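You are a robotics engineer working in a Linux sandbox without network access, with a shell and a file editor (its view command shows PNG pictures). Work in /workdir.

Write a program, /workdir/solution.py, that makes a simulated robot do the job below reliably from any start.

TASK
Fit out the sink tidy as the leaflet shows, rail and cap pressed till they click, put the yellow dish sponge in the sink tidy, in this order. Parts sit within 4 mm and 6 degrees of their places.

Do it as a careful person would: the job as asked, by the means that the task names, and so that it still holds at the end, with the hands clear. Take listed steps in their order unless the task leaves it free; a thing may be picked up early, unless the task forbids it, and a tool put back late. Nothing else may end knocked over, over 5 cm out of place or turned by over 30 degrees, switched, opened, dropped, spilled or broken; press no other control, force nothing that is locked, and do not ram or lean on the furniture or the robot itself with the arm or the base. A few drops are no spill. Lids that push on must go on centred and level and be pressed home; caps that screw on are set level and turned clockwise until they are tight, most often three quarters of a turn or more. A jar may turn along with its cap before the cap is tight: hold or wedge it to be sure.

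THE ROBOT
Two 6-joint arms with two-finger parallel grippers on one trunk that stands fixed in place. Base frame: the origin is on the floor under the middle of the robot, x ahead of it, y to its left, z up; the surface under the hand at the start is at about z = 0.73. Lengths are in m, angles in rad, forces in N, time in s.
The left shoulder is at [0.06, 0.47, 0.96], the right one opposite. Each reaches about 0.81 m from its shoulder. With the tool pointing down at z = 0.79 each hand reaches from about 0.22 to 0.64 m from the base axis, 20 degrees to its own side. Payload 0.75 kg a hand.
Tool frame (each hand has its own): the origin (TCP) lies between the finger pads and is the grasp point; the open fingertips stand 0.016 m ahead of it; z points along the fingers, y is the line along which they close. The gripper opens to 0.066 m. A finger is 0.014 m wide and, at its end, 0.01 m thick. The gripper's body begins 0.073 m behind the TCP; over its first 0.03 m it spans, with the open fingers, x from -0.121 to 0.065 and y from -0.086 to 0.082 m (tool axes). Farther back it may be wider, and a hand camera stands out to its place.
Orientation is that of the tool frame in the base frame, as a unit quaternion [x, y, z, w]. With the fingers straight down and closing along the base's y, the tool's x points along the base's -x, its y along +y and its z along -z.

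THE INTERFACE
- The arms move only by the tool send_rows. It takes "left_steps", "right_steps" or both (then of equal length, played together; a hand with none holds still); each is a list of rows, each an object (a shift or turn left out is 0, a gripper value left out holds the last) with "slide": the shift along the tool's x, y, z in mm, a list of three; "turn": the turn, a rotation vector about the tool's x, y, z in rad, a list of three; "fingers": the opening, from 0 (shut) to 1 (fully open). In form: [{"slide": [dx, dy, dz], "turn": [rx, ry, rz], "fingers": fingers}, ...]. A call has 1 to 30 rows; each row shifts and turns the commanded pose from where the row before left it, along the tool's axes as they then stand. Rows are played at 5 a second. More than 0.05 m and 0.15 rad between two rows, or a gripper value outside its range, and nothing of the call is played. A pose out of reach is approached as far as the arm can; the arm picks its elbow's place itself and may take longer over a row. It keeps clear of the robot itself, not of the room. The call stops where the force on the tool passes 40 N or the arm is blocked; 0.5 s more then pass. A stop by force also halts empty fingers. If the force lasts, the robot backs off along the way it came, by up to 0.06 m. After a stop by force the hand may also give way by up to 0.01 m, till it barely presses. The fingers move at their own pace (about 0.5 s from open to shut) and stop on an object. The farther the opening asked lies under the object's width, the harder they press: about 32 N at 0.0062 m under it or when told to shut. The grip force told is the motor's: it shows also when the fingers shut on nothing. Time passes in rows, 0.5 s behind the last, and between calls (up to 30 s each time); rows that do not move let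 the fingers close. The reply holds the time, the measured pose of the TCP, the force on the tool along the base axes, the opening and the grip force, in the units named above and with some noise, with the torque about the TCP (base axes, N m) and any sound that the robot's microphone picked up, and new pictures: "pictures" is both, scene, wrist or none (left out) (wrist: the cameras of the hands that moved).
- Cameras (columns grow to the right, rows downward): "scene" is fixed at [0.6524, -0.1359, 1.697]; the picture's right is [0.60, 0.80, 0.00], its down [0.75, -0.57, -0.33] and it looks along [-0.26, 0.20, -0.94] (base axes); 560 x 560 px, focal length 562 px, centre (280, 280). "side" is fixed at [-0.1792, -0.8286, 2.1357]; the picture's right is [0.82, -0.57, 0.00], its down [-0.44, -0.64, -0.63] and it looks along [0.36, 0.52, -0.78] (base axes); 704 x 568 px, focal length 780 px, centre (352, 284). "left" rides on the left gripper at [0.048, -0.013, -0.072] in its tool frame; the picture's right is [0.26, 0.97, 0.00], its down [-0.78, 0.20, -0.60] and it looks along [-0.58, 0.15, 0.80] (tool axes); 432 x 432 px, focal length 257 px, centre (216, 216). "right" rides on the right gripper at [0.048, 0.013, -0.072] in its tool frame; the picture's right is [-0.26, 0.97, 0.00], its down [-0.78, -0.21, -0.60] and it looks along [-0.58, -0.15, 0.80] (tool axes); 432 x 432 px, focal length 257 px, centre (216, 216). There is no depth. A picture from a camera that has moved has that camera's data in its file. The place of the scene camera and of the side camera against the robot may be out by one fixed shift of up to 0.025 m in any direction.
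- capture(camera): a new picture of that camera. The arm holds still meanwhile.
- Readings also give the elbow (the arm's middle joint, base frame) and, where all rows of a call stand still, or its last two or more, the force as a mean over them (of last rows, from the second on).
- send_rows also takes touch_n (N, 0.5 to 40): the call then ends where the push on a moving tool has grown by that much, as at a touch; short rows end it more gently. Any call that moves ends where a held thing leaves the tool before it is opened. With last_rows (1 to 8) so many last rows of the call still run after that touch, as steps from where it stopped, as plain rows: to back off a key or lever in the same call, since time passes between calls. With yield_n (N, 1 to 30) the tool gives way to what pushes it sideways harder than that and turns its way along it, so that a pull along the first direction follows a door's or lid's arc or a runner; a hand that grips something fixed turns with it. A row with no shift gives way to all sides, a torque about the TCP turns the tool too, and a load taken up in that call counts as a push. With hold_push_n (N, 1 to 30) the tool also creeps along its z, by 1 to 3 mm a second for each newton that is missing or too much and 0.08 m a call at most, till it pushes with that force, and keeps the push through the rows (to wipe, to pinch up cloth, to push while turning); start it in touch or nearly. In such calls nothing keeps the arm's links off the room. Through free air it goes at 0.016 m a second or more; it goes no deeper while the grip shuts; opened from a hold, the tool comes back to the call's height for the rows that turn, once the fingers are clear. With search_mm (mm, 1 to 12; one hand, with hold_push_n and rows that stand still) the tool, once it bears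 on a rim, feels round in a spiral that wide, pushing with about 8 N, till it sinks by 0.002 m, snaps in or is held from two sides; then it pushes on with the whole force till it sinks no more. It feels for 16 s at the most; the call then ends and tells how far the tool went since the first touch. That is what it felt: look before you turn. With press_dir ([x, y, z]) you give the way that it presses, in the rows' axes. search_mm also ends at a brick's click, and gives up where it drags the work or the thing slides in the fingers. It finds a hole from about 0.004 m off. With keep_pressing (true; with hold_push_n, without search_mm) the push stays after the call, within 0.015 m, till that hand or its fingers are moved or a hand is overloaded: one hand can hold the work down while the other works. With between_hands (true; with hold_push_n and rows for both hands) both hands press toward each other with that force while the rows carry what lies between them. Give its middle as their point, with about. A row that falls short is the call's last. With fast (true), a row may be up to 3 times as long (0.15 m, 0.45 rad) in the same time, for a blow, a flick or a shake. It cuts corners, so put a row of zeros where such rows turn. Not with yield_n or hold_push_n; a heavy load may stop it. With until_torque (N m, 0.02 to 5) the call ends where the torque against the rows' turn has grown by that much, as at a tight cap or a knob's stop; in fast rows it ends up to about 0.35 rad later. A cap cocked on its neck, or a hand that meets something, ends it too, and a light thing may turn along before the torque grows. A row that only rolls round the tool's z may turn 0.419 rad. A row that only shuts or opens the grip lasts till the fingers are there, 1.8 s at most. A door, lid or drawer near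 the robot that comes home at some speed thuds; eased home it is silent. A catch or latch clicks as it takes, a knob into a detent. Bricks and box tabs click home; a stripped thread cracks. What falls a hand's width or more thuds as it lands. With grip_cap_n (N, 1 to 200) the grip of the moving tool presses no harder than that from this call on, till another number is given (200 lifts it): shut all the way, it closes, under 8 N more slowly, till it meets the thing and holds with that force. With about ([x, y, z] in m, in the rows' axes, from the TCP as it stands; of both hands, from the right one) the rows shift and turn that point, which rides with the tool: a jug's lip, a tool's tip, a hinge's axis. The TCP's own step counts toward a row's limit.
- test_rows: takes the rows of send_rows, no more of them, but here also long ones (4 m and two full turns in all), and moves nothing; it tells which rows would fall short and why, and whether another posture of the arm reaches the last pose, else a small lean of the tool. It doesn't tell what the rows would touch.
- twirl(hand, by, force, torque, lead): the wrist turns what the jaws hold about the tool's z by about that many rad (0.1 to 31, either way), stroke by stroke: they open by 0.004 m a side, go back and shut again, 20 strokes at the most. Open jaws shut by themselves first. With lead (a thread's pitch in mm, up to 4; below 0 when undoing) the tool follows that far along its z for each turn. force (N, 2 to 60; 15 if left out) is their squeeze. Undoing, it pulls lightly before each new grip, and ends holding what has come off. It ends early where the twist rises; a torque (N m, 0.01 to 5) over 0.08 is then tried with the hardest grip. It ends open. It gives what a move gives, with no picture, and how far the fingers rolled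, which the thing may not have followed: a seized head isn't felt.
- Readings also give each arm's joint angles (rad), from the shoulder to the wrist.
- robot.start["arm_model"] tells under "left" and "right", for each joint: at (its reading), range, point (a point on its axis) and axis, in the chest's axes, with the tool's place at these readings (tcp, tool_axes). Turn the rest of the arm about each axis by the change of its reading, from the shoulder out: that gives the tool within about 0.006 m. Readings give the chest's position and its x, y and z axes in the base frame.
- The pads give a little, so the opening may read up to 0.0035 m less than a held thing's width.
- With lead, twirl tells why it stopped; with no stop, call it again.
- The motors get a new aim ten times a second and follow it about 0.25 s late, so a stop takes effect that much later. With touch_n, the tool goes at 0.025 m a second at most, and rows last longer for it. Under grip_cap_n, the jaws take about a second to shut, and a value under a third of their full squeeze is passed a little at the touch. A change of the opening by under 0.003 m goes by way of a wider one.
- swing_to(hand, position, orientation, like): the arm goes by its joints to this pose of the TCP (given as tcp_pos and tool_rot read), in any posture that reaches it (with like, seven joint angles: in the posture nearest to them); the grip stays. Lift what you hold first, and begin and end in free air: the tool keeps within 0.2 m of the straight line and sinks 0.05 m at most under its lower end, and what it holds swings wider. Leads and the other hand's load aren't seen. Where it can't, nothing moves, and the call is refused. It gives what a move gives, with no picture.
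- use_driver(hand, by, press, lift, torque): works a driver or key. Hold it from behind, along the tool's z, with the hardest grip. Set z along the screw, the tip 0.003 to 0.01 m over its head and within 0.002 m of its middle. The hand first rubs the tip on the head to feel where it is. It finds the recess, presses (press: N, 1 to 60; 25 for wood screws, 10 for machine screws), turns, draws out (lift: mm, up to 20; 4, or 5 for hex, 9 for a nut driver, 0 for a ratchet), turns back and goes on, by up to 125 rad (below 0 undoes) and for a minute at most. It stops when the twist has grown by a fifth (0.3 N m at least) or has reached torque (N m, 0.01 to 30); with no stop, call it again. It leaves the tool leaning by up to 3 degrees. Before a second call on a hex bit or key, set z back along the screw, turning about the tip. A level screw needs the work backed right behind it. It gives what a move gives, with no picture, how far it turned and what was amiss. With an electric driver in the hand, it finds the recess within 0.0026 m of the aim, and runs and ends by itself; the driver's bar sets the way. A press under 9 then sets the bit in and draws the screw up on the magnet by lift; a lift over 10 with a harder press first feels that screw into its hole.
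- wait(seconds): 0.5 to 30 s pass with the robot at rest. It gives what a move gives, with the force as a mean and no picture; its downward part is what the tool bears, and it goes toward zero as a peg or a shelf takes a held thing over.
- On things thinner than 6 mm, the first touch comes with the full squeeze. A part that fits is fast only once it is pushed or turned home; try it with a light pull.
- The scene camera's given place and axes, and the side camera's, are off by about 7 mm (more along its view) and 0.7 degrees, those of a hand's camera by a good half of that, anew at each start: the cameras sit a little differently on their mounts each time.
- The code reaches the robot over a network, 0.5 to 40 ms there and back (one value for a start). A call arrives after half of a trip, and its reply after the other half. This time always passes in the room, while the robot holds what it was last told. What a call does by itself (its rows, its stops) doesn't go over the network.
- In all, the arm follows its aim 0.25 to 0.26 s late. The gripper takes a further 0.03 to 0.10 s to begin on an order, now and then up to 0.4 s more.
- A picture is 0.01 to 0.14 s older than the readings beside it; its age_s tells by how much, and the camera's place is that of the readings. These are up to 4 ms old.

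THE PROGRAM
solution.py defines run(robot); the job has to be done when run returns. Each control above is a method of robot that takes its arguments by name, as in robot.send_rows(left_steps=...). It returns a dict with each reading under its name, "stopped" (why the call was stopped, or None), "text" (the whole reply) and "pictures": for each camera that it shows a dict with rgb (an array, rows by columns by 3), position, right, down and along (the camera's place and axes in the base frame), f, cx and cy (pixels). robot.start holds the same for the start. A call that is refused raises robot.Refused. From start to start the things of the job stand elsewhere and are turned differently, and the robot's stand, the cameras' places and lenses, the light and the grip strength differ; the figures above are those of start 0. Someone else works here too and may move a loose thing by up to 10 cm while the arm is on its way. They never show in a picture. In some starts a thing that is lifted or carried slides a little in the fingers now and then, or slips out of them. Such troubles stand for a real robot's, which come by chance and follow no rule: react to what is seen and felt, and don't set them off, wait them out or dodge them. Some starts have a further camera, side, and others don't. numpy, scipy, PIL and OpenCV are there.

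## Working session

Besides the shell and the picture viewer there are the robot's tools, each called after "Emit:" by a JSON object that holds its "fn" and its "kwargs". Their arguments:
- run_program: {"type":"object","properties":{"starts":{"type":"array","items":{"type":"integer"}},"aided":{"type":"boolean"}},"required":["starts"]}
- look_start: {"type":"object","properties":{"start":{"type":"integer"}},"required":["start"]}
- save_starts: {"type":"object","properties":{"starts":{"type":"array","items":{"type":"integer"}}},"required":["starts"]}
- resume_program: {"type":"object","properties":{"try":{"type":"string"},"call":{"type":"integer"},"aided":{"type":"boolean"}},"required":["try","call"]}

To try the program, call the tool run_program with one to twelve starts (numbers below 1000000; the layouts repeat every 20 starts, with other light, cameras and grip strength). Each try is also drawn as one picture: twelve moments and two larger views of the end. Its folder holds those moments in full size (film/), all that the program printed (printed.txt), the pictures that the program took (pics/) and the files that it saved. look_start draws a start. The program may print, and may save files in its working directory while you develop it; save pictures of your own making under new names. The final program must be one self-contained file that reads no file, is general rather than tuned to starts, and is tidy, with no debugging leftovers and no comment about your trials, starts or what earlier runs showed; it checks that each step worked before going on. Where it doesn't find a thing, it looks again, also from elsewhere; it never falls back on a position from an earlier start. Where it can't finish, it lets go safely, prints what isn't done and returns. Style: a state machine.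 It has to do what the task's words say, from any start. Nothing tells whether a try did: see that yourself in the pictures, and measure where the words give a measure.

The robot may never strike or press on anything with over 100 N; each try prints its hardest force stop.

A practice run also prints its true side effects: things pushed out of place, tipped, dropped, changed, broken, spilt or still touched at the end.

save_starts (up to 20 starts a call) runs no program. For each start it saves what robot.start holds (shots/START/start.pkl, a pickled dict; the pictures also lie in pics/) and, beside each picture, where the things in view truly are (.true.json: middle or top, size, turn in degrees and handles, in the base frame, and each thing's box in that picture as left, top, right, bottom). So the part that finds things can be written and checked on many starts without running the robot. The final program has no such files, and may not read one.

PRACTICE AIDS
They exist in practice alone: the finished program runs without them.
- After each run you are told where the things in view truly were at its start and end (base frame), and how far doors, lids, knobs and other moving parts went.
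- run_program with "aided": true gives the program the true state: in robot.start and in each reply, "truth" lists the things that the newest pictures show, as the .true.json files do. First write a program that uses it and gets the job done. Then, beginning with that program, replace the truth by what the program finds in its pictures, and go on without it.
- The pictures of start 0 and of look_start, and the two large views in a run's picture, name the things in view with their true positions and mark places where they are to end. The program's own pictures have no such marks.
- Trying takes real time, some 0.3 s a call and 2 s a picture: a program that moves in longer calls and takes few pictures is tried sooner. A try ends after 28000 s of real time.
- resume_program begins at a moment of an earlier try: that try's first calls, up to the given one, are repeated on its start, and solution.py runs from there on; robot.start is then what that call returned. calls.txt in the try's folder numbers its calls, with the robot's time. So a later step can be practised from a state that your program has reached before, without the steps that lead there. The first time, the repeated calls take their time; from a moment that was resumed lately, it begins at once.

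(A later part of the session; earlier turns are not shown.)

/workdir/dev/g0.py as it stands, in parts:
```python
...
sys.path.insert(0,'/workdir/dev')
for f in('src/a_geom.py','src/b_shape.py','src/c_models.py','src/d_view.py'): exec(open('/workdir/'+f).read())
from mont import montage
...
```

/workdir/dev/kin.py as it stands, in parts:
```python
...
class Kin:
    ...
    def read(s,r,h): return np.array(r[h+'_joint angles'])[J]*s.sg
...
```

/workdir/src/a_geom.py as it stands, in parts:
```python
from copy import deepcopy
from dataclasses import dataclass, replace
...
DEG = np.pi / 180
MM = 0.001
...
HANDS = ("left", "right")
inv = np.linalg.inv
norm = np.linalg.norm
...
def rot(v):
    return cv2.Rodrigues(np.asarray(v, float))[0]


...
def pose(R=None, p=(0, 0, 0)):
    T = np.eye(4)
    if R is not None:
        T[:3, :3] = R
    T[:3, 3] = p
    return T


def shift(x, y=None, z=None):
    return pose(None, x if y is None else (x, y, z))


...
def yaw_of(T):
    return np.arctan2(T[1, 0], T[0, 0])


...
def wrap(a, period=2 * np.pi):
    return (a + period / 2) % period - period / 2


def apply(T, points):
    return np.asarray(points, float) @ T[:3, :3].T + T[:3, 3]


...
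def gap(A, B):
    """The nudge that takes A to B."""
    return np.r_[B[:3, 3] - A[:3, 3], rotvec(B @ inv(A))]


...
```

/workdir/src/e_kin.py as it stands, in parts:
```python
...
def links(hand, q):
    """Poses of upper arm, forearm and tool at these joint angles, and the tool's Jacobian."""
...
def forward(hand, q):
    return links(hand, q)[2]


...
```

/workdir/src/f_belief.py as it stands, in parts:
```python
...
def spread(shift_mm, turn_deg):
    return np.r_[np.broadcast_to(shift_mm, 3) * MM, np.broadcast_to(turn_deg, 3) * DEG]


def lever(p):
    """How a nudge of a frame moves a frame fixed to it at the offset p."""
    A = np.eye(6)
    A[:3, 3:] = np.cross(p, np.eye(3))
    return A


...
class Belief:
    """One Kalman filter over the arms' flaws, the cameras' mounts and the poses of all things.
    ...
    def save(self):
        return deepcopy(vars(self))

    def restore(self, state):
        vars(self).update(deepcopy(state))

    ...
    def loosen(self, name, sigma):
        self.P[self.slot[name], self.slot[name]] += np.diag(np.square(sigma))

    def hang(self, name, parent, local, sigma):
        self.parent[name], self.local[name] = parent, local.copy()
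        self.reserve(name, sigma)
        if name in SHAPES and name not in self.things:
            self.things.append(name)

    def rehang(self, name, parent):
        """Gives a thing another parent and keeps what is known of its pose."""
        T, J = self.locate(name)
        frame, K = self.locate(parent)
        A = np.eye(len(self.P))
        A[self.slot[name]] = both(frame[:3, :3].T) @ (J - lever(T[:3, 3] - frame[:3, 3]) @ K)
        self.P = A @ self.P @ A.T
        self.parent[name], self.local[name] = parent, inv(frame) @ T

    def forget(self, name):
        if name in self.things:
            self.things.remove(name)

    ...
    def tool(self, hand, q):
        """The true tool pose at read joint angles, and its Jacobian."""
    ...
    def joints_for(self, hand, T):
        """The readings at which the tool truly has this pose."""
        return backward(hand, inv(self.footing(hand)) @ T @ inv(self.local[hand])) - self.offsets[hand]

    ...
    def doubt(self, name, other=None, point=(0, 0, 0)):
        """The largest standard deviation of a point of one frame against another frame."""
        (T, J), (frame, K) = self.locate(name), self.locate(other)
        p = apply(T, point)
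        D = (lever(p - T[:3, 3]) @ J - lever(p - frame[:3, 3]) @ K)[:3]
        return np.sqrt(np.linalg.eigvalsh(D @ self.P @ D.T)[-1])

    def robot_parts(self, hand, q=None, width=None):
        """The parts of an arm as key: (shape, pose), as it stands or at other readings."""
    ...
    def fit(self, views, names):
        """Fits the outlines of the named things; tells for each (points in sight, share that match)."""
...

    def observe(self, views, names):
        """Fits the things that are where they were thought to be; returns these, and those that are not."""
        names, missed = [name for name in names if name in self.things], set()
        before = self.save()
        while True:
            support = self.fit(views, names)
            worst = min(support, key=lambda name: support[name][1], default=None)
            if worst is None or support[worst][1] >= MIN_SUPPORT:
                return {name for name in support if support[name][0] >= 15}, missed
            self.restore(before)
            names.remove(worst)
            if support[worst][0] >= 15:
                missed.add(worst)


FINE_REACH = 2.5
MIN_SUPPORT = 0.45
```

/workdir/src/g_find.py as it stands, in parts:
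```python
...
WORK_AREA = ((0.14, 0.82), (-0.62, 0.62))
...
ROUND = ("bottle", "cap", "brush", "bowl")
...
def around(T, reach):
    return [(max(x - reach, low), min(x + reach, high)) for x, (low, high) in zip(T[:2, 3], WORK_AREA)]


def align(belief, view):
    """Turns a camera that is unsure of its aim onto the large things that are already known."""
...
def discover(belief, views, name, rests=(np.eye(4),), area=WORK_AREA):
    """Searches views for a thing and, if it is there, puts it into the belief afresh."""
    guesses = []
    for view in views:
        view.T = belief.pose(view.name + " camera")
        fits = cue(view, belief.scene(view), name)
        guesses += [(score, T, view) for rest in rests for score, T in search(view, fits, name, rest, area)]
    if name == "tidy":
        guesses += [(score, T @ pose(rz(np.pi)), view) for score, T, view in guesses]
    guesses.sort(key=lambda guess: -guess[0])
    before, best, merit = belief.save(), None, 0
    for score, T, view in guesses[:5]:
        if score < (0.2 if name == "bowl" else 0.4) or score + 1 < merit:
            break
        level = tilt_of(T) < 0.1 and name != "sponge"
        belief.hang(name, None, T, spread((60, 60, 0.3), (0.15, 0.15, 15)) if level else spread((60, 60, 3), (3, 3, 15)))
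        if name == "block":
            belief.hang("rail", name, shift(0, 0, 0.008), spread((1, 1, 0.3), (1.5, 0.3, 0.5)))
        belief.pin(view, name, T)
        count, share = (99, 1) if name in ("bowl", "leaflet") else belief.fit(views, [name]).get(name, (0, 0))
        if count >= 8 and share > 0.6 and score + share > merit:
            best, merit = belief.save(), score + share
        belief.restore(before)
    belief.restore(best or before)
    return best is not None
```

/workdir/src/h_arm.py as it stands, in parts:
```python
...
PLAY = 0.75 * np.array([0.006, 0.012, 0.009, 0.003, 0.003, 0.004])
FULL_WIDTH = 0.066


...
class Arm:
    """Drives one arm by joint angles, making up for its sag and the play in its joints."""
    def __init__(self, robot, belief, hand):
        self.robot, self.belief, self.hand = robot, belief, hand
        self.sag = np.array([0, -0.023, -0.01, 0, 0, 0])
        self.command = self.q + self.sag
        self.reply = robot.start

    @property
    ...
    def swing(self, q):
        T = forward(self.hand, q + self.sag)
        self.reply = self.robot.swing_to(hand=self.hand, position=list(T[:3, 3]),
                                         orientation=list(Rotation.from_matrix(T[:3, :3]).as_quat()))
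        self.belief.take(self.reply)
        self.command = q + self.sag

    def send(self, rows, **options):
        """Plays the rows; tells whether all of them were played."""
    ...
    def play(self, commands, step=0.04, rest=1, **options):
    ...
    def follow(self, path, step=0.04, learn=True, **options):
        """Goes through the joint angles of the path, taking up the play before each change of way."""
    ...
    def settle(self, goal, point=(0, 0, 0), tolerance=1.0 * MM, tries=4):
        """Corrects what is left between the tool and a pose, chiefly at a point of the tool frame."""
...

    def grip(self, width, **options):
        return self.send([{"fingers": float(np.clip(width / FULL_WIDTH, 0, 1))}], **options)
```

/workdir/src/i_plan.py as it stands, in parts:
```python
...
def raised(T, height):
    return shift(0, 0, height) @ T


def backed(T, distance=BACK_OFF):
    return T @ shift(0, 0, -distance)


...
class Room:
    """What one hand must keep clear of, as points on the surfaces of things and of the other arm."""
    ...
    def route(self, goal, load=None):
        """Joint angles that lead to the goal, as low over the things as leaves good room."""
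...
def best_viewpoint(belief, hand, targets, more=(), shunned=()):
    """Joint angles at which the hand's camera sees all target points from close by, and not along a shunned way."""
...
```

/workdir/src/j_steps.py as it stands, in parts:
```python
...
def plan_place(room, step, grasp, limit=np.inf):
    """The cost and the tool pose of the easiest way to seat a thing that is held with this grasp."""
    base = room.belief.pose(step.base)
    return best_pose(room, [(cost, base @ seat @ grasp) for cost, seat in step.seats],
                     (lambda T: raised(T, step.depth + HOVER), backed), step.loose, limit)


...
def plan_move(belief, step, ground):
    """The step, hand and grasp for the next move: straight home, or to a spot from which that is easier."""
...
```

View /workdir/v/m.png

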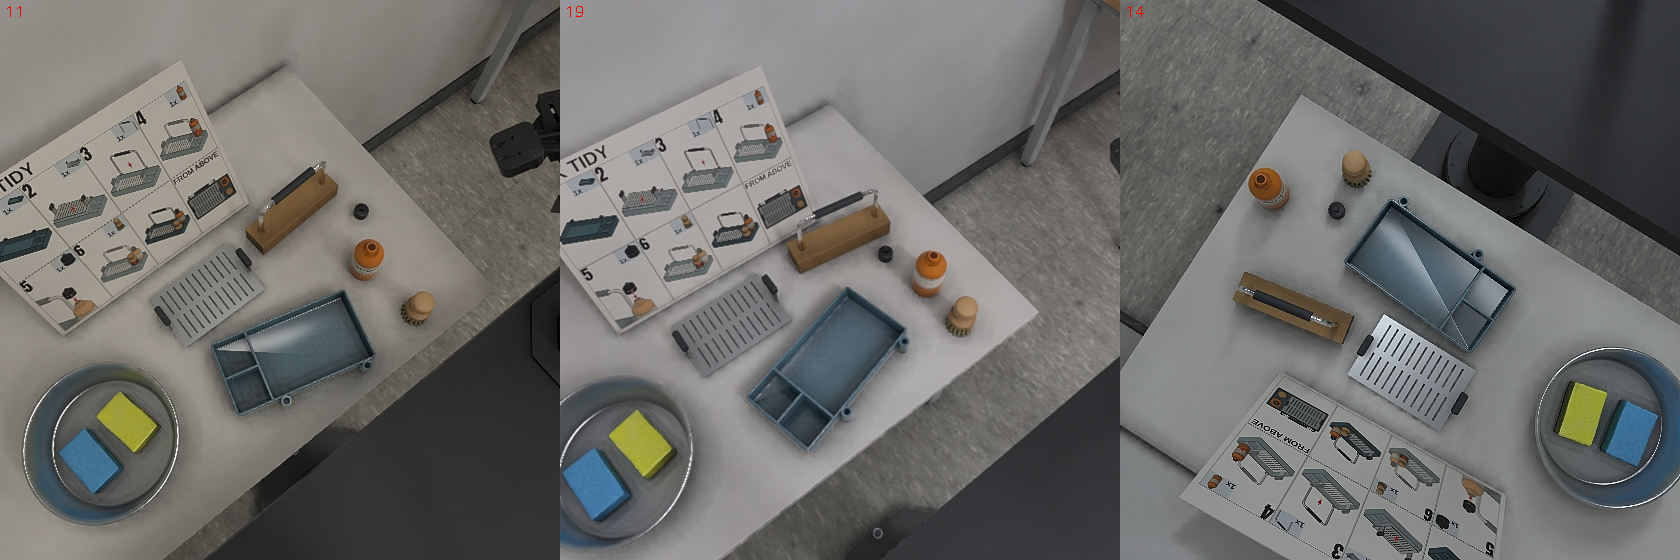

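```bash
cd /workdir && python3 - <<'E'
import re
p='src/f_belief.py';s=open(p).read()
a=s.index('    def observe(self');b=s.index('FINE_REACH = 2.5')
s=s[:a].rstrip()+'\n\n\n'+s[b:].replace('MIN_SUPPORT = 0.45\n','')
a=s.index('    def rehang(');b=s.index('    def forget(')
s=s[:a]+s[b:]
open(p,'w').write(s)
p='src/g_find.py';s=open(p).read()
s=s.replace('''        if name == "block":
            belief.hang("rail", name, shift(0, 0, 0.008), spread((1, 1, 0.3), (1.5, 0.3, 0.5)))
''','''        if name == "block" and "rail" not in belief.parent:
            belief.hang("rail", name, shift(0, 0, 0.008), spread((1, 1, 0.3), (1.5, 0.3, 0.5)))
''')
s+='''

def overall(support):
    return sum(count * share for count, share in support.values()) / max(1, sum(count for count, _ in support.values()))


def refind(belief, views, name):
    """Tries the old place of a thing, then its close surroundings, then a search; keeps what fits best."""
    before, T = belief.save(), belief.pose(name)
    held = belief.parent[name] in HANDS
    wider = spread((5, 1, 5), (4, 8, 4)) if held else spread((5, 5, 0), (0, 0, 4))
    attempts = [(0, lambda: None), (0.1, lambda: belief.loosen(name, wider))]
    if belief.parent[name] is None:
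        attempts.append((0.2, lambda: discover(belief, views, name, area=around(T, 0.13))))
    best, merit, result = before, 0.45, (0, 0)
    for margin, attempt in attempts:
        if merit + margin < 1:
            belief.restore(before)
            attempt()
            count, share = belief.fit(views, [name]).get(name, (0, 0))
            note("  refind", name, margin, count, share)  # dev
            if count >= ENOUGH and share - margin > merit:
                best, merit, result = belief.save(), share - margin, (count, share)
    belief.restore(best)
    return result


def track(belief, views):
    """Brings the belief up to date with new pictures; tells for each thing in sight whether it was found."""
    names = [name for name in belief.things if name not in ("stand", "bowl", "leaflet")]
    before = belief.save()
    support = belief.fit(views, names)
    if overall(support) < 0.6:
        belief.restore(before)
        for view in views:
            if view.name in HANDS:
                belief.loosen(view.name, spread(3, 1))
        looser = belief.save()
        other = belief.fit(views, names)
        note("  loose hands", overall(support), overall(other))  # dev
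        if overall(other) > overall(support) + 0.15:
            before, support = looser, other
    doubtful = [name for name, (count, share) in support.items() if count >= ENOUGH and share < 0.62]
    note("  support", *["%s %d/%d" % (n, c, 100 * s) for n, (c, s) in support.items()])  # dev
    found = {name: True for name, (count, _) in support.items() if count >= ENOUGH}
    if doubtful or overall(support) < 0.6:
        belief.restore(before)
        belief.fit(views, [name for name in names if name not in doubtful])
        for name in doubtful:
            found[name] = refind(belief, views, name)[0] > 0
    return found


ENOUGH = 12


'''
open(p,'w').write(s)
p='src/h_arm.py';s=open(p).read()
s=s.replace('''FULL_WIDTH = 0.066
''','''STIFFNESS = np.array([43, 265, 227, 10.4, 37, 10.4])
FULL_WIDTH = 0.066
''')
s=s.replace('''        self.reply = robot.start
''','''        self.reply, self.heard = robot.start, ""
''')
s=s.replace('''            self.belief.take(self.reply)
            if self.reply["stopped"]:
''','''            self.belief.take(self.reply)
            self.heard += self.reply["text"].lower()
            if self.reply["stopped"]:
''')
s=s.replace('''    def grip(self''','''    def push(self, goal, force, point=(0, 0, 0)):
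        """Aims so far past a pose that the soft joints press straight down with this force at a point of the tool."""
        q = self.belief.joints_for(self.hand, goal)
        J = lever(goal[:3, :3] @ point) @ links(self.hand, q + self.belief.offsets[self.hand])[3]
        torque = -force * J[2]
        return self.play([q + self.sag + torque / STIFFNESS + np.clip(torque, -1, 1) * PLAY], step=0.005, rest=2)

    def grip(self''')
open(p,'w').write(s)
p='src/a_geom.py';s=open(p).read()
s=s.replace('from copy import deepcopy','from collections import Counter\nfrom copy import deepcopy')
open(p,'w').write(s)
E
cat > src/k_job.py <<'E'
# ---------------------------------------------------------------- the job

THINGS = ("leaflet", "tidy", "block", "sponge", "bowl", "grid", "bottle", "brush", "cap")
MOST_VISITS = 8


def squared(step, local, grip_point):
    """A thing's pose in the hand once the fingers have drawn it to their middle and turned it square."""
    for axis in step.square:
        way = local[:3, axis]
        local = pose(rot(np.cross(way, way * [1, 0, 1]))) @ local
    return shift(0, -apply(local, grip_point)[1], 0) @ local


class Job:
    """The state machine: each state does its part, checks it and returns the next state."""

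    def __init__(self, robot):
        self.robot, self.belief = robot, Belief(robot.start)
        self.arms = {hand: Arm(robot, self.belief, hand) for hand in HANDS}
        self.todo, self.visits = list(STEPS), Counter()
        self.step = self.hand = self.grasp = self.seat = self.ground = None

    def run(self):
        state = self.survey
        while state:
            key = (len(self.todo), state)
            self.visits[key] += 1
            note("STATE", state.__name__, self.step and self.step.name, self.hand)  # dev
            state = state() if self.visits[key] <= MOST_VISITS else self.give_up()

    # ---- helpers

    @property
    def arm(self):
        return self.arms[self.hand]

    @property
    def in_hand(self):
        return self.belief.local[self.step.name]

    def holding(self):
        return self.step.width - 0.008 < self.arm.width < self.step.width + 0.004

    def capture(self, *cameras):
        return [self.belief.view(name, self.robot.capture(camera=name)["pictures"][name]) for name in cameras]

    def look(self, *cameras):
        for name in self.belief.things:
            if self.belief.parent[name] in HANDS:
                self.belief.loosen(name, spread((0.5, 0.1, 0.5), (0.5, 0.7, 0.3)))
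            elif name != "stand":
                self.belief.loosen(name, spread((0.15, 0.15, 0), (0, 0, 0.1)))
        views = self.capture(*cameras)
        note_before(self, views)  # dev
        found = track(self.belief, views)
        note_after(self, views)  # dev
        return found

    def travel(self, hand, q):
        """Takes a hand, with what it holds, through free air to these joint angles."""
        load = next(((SHAPES[name], self.belief.local[name]) for name in self.belief.things
                     if self.belief.parent[name] == hand), None)
        if abs(q - self.arms[hand].q).max() < 0.03:
            return True
        path = Room(self.belief, hand).route(q, load)
        return path is not None and self.arms[hand].follow(path, step=0.025 if load else 0.04, rest=2)

    def park(self, hand):
        return self.travel(hand, PARK[hand])

    def home_pose(self, height=0.0):
        """The tool pose that has the held thing so far above its seat."""
        return raised(self.belief.pose(self.step.base) @ self.seat @ inv(self.in_hand), height)

    def misfit(self):
        """How the held thing stands off its seat."""
        return gap(self.belief.pose(self.step.base) @ self.seat, self.belief.pose(self.step.name))

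    # ---- states

    def survey(self):
        belief = self.belief
        for hand, arm in self.arms.items():
            arm.swing(PARK[hand])
        scene, *close = self.capture("scene", *HANDS)
        for view in close:
            belief.fit([view], [(view.name, "finger+"), (view.name, "finger-")])
        for name in THINGS:
            discover(belief, [scene], name, area=around(belief.pose("sponge"), 0.07) if name == "bowl" else WORK_AREA)
        for view in close:
            align(belief, view)
            belief.fit([view], [name for name in belief.things if name not in ("stand", "bowl", "leaflet")])
        feet = [apply(belief.pose(name), SHAPES[name].points[SHAPES[name].points[:, 2] < 0.005])[:, :2]
                for name in belief.things if name != "stand"]
        self.ground = ConvexHull(np.vstack(feet)).equations
        note_after(self, [scene] + close)  # dev
        return self.choose

    def choose(self):
        if not self.todo:
            return self.finish
        self.step, self.hand, self.grasp = plan_move(self.belief, self.todo[0], self.ground)
        return self.approach if self.hand else self.give_up

    def approach(self):
        belief, step = self.belief, self.step
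        goal = belief.pose(step.name) @ self.grasp
        if not (self.park(OTHER[self.hand]) and self.arm.grip(step.wide)
                and self.travel(self.hand, belief.joints_for(self.hand, backed(goal)))):
            return self.give_up
        found = self.look(self.hand, "scene")
        if not found.get(step.name):
            return self.give_up
        return self.choose if norm(gap(goal, belief.pose(step.name) @ self.grasp)[:3]) > 0.015 else self.take

    def take(self):
        belief, step, arm = self.belief, self.step, self.arm
        goal = belief.pose(step.name) @ self.grasp
        arm.settle(backed(goal), tolerance=3 * MM, tries=2)
        arm.line(backed(goal, 0.03), step=0.015, rest=2)
        self.look(self.hand)
        goal = belief.pose(step.name) @ self.grasp
        arm.line(goal, step=0.01, rest=2)
        arm.settle(goal, tolerance=1.5 * MM, tries=3)
        self.look(self.hand)
        note("before shut", gap(arm.pose, belief.pose(step.name) @ self.grasp) / spread(1, 1))  # dev
        local = inv(arm.pose) @ belief.pose(step.name)
        arm.grip(0, grip_cap_n=10 if step.name == "sponge" else 200)
        note("width", arm.width / MM)  # dev
        if not self.holding():
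            return self.give_up
        belief.hang(step.name, self.hand, squared(step, local, self.grasp[:3, 3]), spread((1, 0.3, 1), (1, 1.5, 0.7)))
        return self.lift

    def lift(self):
        self.arm.line(raised(self.arm.pose, 0.05), step=0.008, rest=2)
        self.look(self.hand, "scene")
        return self.carry if self.holding() else self.give_up

    def carry(self):
        belief, step = self.belief, self.step
        _, goal = plan_place(Room(belief, self.hand), step, inv(self.in_hand))
        if goal is None:
            return self.give_up
        self.seat = inv(belief.pose(step.base)) @ goal @ self.in_hand
        if not self.travel(self.hand, belief.joints_for(self.hand, self.home_pose(step.depth + HOVER))):
            return self.give_up
        return self.watch

    def watch(self):
        belief, step, other = self.belief, self.step, OTHER[self.hand]
        self.look(self.hand, "scene")
        if step.base and step.name != "sponge":
            more = [part for T in (self.home_pose(), backed(self.home_pose()))
                    for part in belief.robot_parts(self.hand, belief.joints_for(self.hand, T), step.wide).values()]
            targets = apply(belief.pose(step.base), MM * np.array(step.marks))
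            way = targets.mean(0) - belief.pose(self.hand + " camera")[:3, 3]
            cost, q = best_viewpoint(belief, other, targets, more, [way / norm(way)])
            note("viewpoint", cost, q is not None and forward(other, q)[:3, 3])  # dev
            if q is not None:
                self.travel(other, q)
        return self.aim

    def aim(self):
        step, arm = self.step, self.arm
        for height in (HOVER, 0.004):
            self.look(*HANDS)
            note("aim", self.misfit() / spread(1, 1), "doubt", self.belief.doubt(step.name, step.base) / MM)  # dev
            arm.settle(self.home_pose(step.depth + height), self.in_hand[:3, 3])
        self.look(*HANDS)
        note("aimed", self.misfit() / spread(1, 1))  # dev
        return self.insert

    def insert(self):
        step, arm = self.step, self.arm
        for height in (step.depth - 0.008, 0.0):
            arm.line(self.home_pose(height), step=0.004, rest=2, learn=False)
            note("insert", height / MM, self.misfit() / spread(1, 1))  # dev
            self.look(*HANDS)
            note("   seen", self.misfit() / spread(1, 1))  # dev
        return self.press

    def press(self):
        step, arm = self.step, self.arm
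        arm.heard = ""
        for force in (5, 10, 15, 20, 25, 30) if step.clicks else (3,):
            arm.push(self.home_pose(self.misfit()[2]), force, self.in_hand[:3, 3])
            note("press", force, self.misfit() / spread(1, 1), arm.reply[self.hand + "_mean force"])  # dev
            if "click" in arm.heard:
                note("CLICK")  # dev
                break
        arm.push(arm.pose, 0)
        note("eased", self.misfit() / spread(1, 1))  # dev
        return self.release

    def release(self):
        belief, step, arm = self.belief, self.step, self.arm
        arm.grip(step.loose, grip_cap_n=200)
        belief.hang(step.name, step.base, self.seat, spread(2, 1.5))
        arm.line(backed(arm.pose), step=0.015, rest=2)
        return self.check

    def check(self):
        step = self.step
        if step.base:
            self.belief.loosen(step.base, spread((2, 2, 0), (0, 0, 1)))
        self.look("scene", *HANDS)
        note("RESULT", step.name, self.misfit() / spread(1, 1))  # dev
        if step is self.todo[0]:
            self.todo.pop(0)
        return self.choose

    def finish(self):
        for hand in HANDS:
            self.park(hand)
        self.look("scene", *HANDS)

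    def give_up(self):
        print("Not done:", ", ".join(step.name for step in self.todo))


def run(robot):
    Job(robot).run()
E
cat > dev/tail.py <<'E'


import pickle, time
np.set_printoptions(precision=1, suppress=True, linewidth=200)
DEV = dict(t=0.0, n=0, look=0, truth={}, log=None, t0=time.time())
def fmt(a):
    if isinstance(a, (float, np.floating)): return '%.2f' % a
    if isinstance(a, np.ndarray): return '[' + ' '.join(('%.3f' if abs(a).max() < .9 and a.size < 6 else '%.1f') % x for x in a.ravel()) + ']'
    return str(a)
def note(*a):
    if DEV['log'] is None: DEV['log'] = open('log.txt', 'w')
    print('%d %.0fs' % (DEV['n'], DEV['t']), *map(fmt, a), file=DEV['log'], flush=True)
def note_before(job, views):
    DEV['before'] = job.belief.save()
TRUE = {'sink tidy': ('tidy', (0, 8, 18)), 'drain grid': ('grid', (0, 0, 30)), 'cloth rail': ('rail', (0, 0, 61)), 'soap bottle': ('bottle', (0, 0, 53.5)),
        'soap cap': ('cap', (0, 0, 13.3)), 'pot brush': ('brush', (0, 0, 39)), 'rail block': ('block', (0, 0, 20))}
def note_after(job, views):
    B = job.belief; out = []
    for name, t in DEV['truth'].items():
        if name in TRUE and TRUE[name][0] in B.things and 'centre' in t:
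            n, c = TRUE[name]
            if job.step is None or n in (job.step.name, job.step.base):
                out += [n, (apply(B.pose(n), MM * np.array(c)) - t['centre']) / MM, '%.0f' % (0 if n in ROUND else wrap(yaw_of(B.pose(n)) - t['yaw'] * DEG, np.pi) / DEG)]
    DEV['truth'] = {}
    note('  look#%d' % DEV['look'], *[v.name for v in views], *out)
    pickle.dump(dict(before=DEV.pop('before', None), after=B.save(), step=job.step and job.step.name, hand=job.hand, seat=job.seat,
                     views=[{k: x for k, x in vars(v).items() if k != 'outlines'} for v in views]), open('look%03d.pkl' % DEV['look'], 'wb'))
    DEV['look'] += 1
class Spy:
    def __init__(s, robot): s.r = robot; s.start = robot.start; s.Refused = robot.Refused; s.calls = []
    def __getattr__(s, k):
        def call(**kw):
            r = getattr(s.r, k)(**kw); DEV['n'] += 1; DEV['t'] = r.get('time_s', DEV['t'])
            tr = r.get('truth')
            if tr:
                for t in (tr['things'] if isinstance(tr, dict) and 'things' in tr else tr): DEV['truth'][t['name']] = t
            if r.get('stopped'): note('STOPPED', r['stopped'])
            for line in r.get('text', '').split('\n'):
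                if any(w in line.lower() for w in ('sound', 'click', 'thud', 'heard', 'short', 'reach')): note('TEXT', line[:200])
            s.calls.append((k, kw, {a: b for a, b in r.items() if a != 'pictures'}))
            return r
        return call
plain_run = run
def run(robot):
    spy = Spy(robot)
    try: plain_run(spy)
    finally:
        pickle.dump(spy.calls, open('calls.pkl', 'wb')); note('END real %.0fs' % (time.time() - DEV['t0']))
E
cat > build <<'E'
#!/usr/bin/env python3
import sys,glob,re
s='\n\n\n'.join(open(f).read().strip('\n') for f in sorted(glob.glob('/workdir/src/*.py')))+'\n'
if sys.argv[1]=='dev':
    s+=open('/workdir/dev/tail.py').read()
    for f in sys.argv[2:]: s+='\n'+open(f).read()
else: s=''.join(l for l in s.splitlines(True) if not l.rstrip().endswith('# dev'))
compile(s,'solution.py','exec')
open('/workdir/solution.py','w').write(s);print(len(s.splitlines()),'lines')
E
chmod +x build && ./build dev; python3 -c "
import pickle
s=pickle.load(open('shots/0/start.pkl','rb'));print(s.keys()); print(s['text'][:1500])"; head -c 600 shots/0/pics/000_scene.true.json
```

```text
1527 lines
dict_keys(['stopped', 'text', 'time_s', 'left_tcp_pos', 'left_tool_rot', 'left_wrist_force', 'left_torque', 'left_width', 'left_gripper_force', 'left_joint angles', 'left_elbow', 'right_tcp_pos', 'right_tool_rot', 'right_wrist_force', 'right_torque', 'right_width', 'right_gripper_force', 'right_joint angles', 'right_elbow', 'chest position', 'chest axes', 'pictures', 'arm_model'])
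time_s: 0.0
left_tcp_pos: [0.3118, 0.1669, 1.0531]
left_tool_rot: [0.002, 1.0, 0.006, -0.007]
left_wrist_force: [-0.4, 0.0, -0.6]
left_torque: [-0.04, -0.05, 0.02]
left_width: 0.0661
left_gripper_force: 0.0
left_joint angles: [0.876, 0.129, 0.0, 1.431, 0.002, 1.599, 0.873]
left_elbow: [0.1224, 0.3969, 1.2499]
right_tcp_pos: [0.3393, -0.0949, 1.0037]
right_tool_rot: [-0.003, 1.0, -0.009, -0.007]
right_wrist_force: [-0.3, 0.6, 0.4]
right_torque: [-0.02, -0.05, 0.05]
right_width: 0.0661
right_gripper_force: 0.0
right_joint angles: [0.93, 0.403, 0.0, 1.197, 0.002, 1.564, 0.923]
right_elbow: [0.1653, -0.3305, 1.213]
chest position: [-0.0002, 0.0001, 0.9599]
chest axes: [[1.0, 0.0, 0.0], [0.0, 1.0, 0.0], [0.0, 0.0, 1.0]]
{"time_s": 0.0, "things": [{"name": "sink tidy", "centre": [0.382, 0.051, 0.748], "size": [0.256, 0.148, 0.036], "yaw": -88.0, "tilt": 0, "foot_top_z": [0.73, 0.766], "box": [201, 211, 353, 352]}, {"name": "drain grid", "centre": [0.56, 0.046, 0.76], "size": [0.186, 0.116, 0.06], "yaw": -83.0, "tilt": 0, "foot_top_z": [0.73, 0.79], "box": [279, 307, 398, 425]}, {"name": "soap bottle", "centre": [0.382, -0.184, 0.783], "size": [0.052, 0.052, 0.107], "yaw": -16.0, "tilt": 0, "foot_top_z": [0.73, 0.837], "box": [147, 337, 186, 378]}, {"name": "pot brush", "centre": [0.382, -0.292, 0.769], "size":
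```

Emit:
{"fn": "run_program", "kwargs": {"starts": [0], "aided": true}}

```text
start 0: the program ran to its end; ended at 373 s after 238 calls; force stops 1, the hardest at 40 N; side effects: none; picture: runs/013_start0/film.png
truly, at the start (base frame, m): sink tidy middle [0.382, 0.051, 0.748], turned -88.0 degrees; drain grid middle [0.56, 0.046, 0.76], turned -83.0 degrees; soap bottle middle [0.382, -0.184, 0.783], turned -16.0 degrees; pot brush middle [0.382, -0.292, 0.769], turned -169.0 degrees; cloth rail middle [0.514, -0.19, 0.799], turned -60.0 degrees; soap cap middle [0.299, -0.135, 0.743], turned 103.0 degrees; dish sponge middle [0.455, 0.321, 0.75]; sink tidy top [0.373, 0.081, 0.741], turned -88.0 degrees; rail block middle [0.514, -0.19, 0.75], turned -60.0 degrees; steel bowl middle [0.454, 0.363, 0.767], turned -89.0 degrees; dish sponge middle [0.453, 0.405, 0.75]
truly, at the end (base frame, m): sink tidy middle [0.383, 0.051, 0.748], turned -88.0 degrees; drain grid middle [0.372, 0.081, 0.765], turned -88.0 degrees; soap bottle middle [0.408, -0.041, 0.788], turned -110.0 degrees; pot brush middle [0.345, -0.047, 0.774], turned -75.0 degrees; cloth rail middle [0.459, 0.077, 0.804], turned -80.0 degrees; soap cap middle [0.408, -0.041, 0.846], turned 123.0 degrees; dish sponge middle [0.455, 0.321, 0.75]; sink tidy top [0.373, 0.082, 0.741], turned -88.0 degrees; rail block middle [0.512, -0.191, 0.75], turned -60.0 degrees; steel bowl middle [0.454, 0.363, 0.767], turned -89.0 degrees; dish sponge middle [0.453, 0.405, 0.75]; leaflet middle [0.758, 0.13, 0.863], turned -87.0 degrees
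Not done: sponge
```

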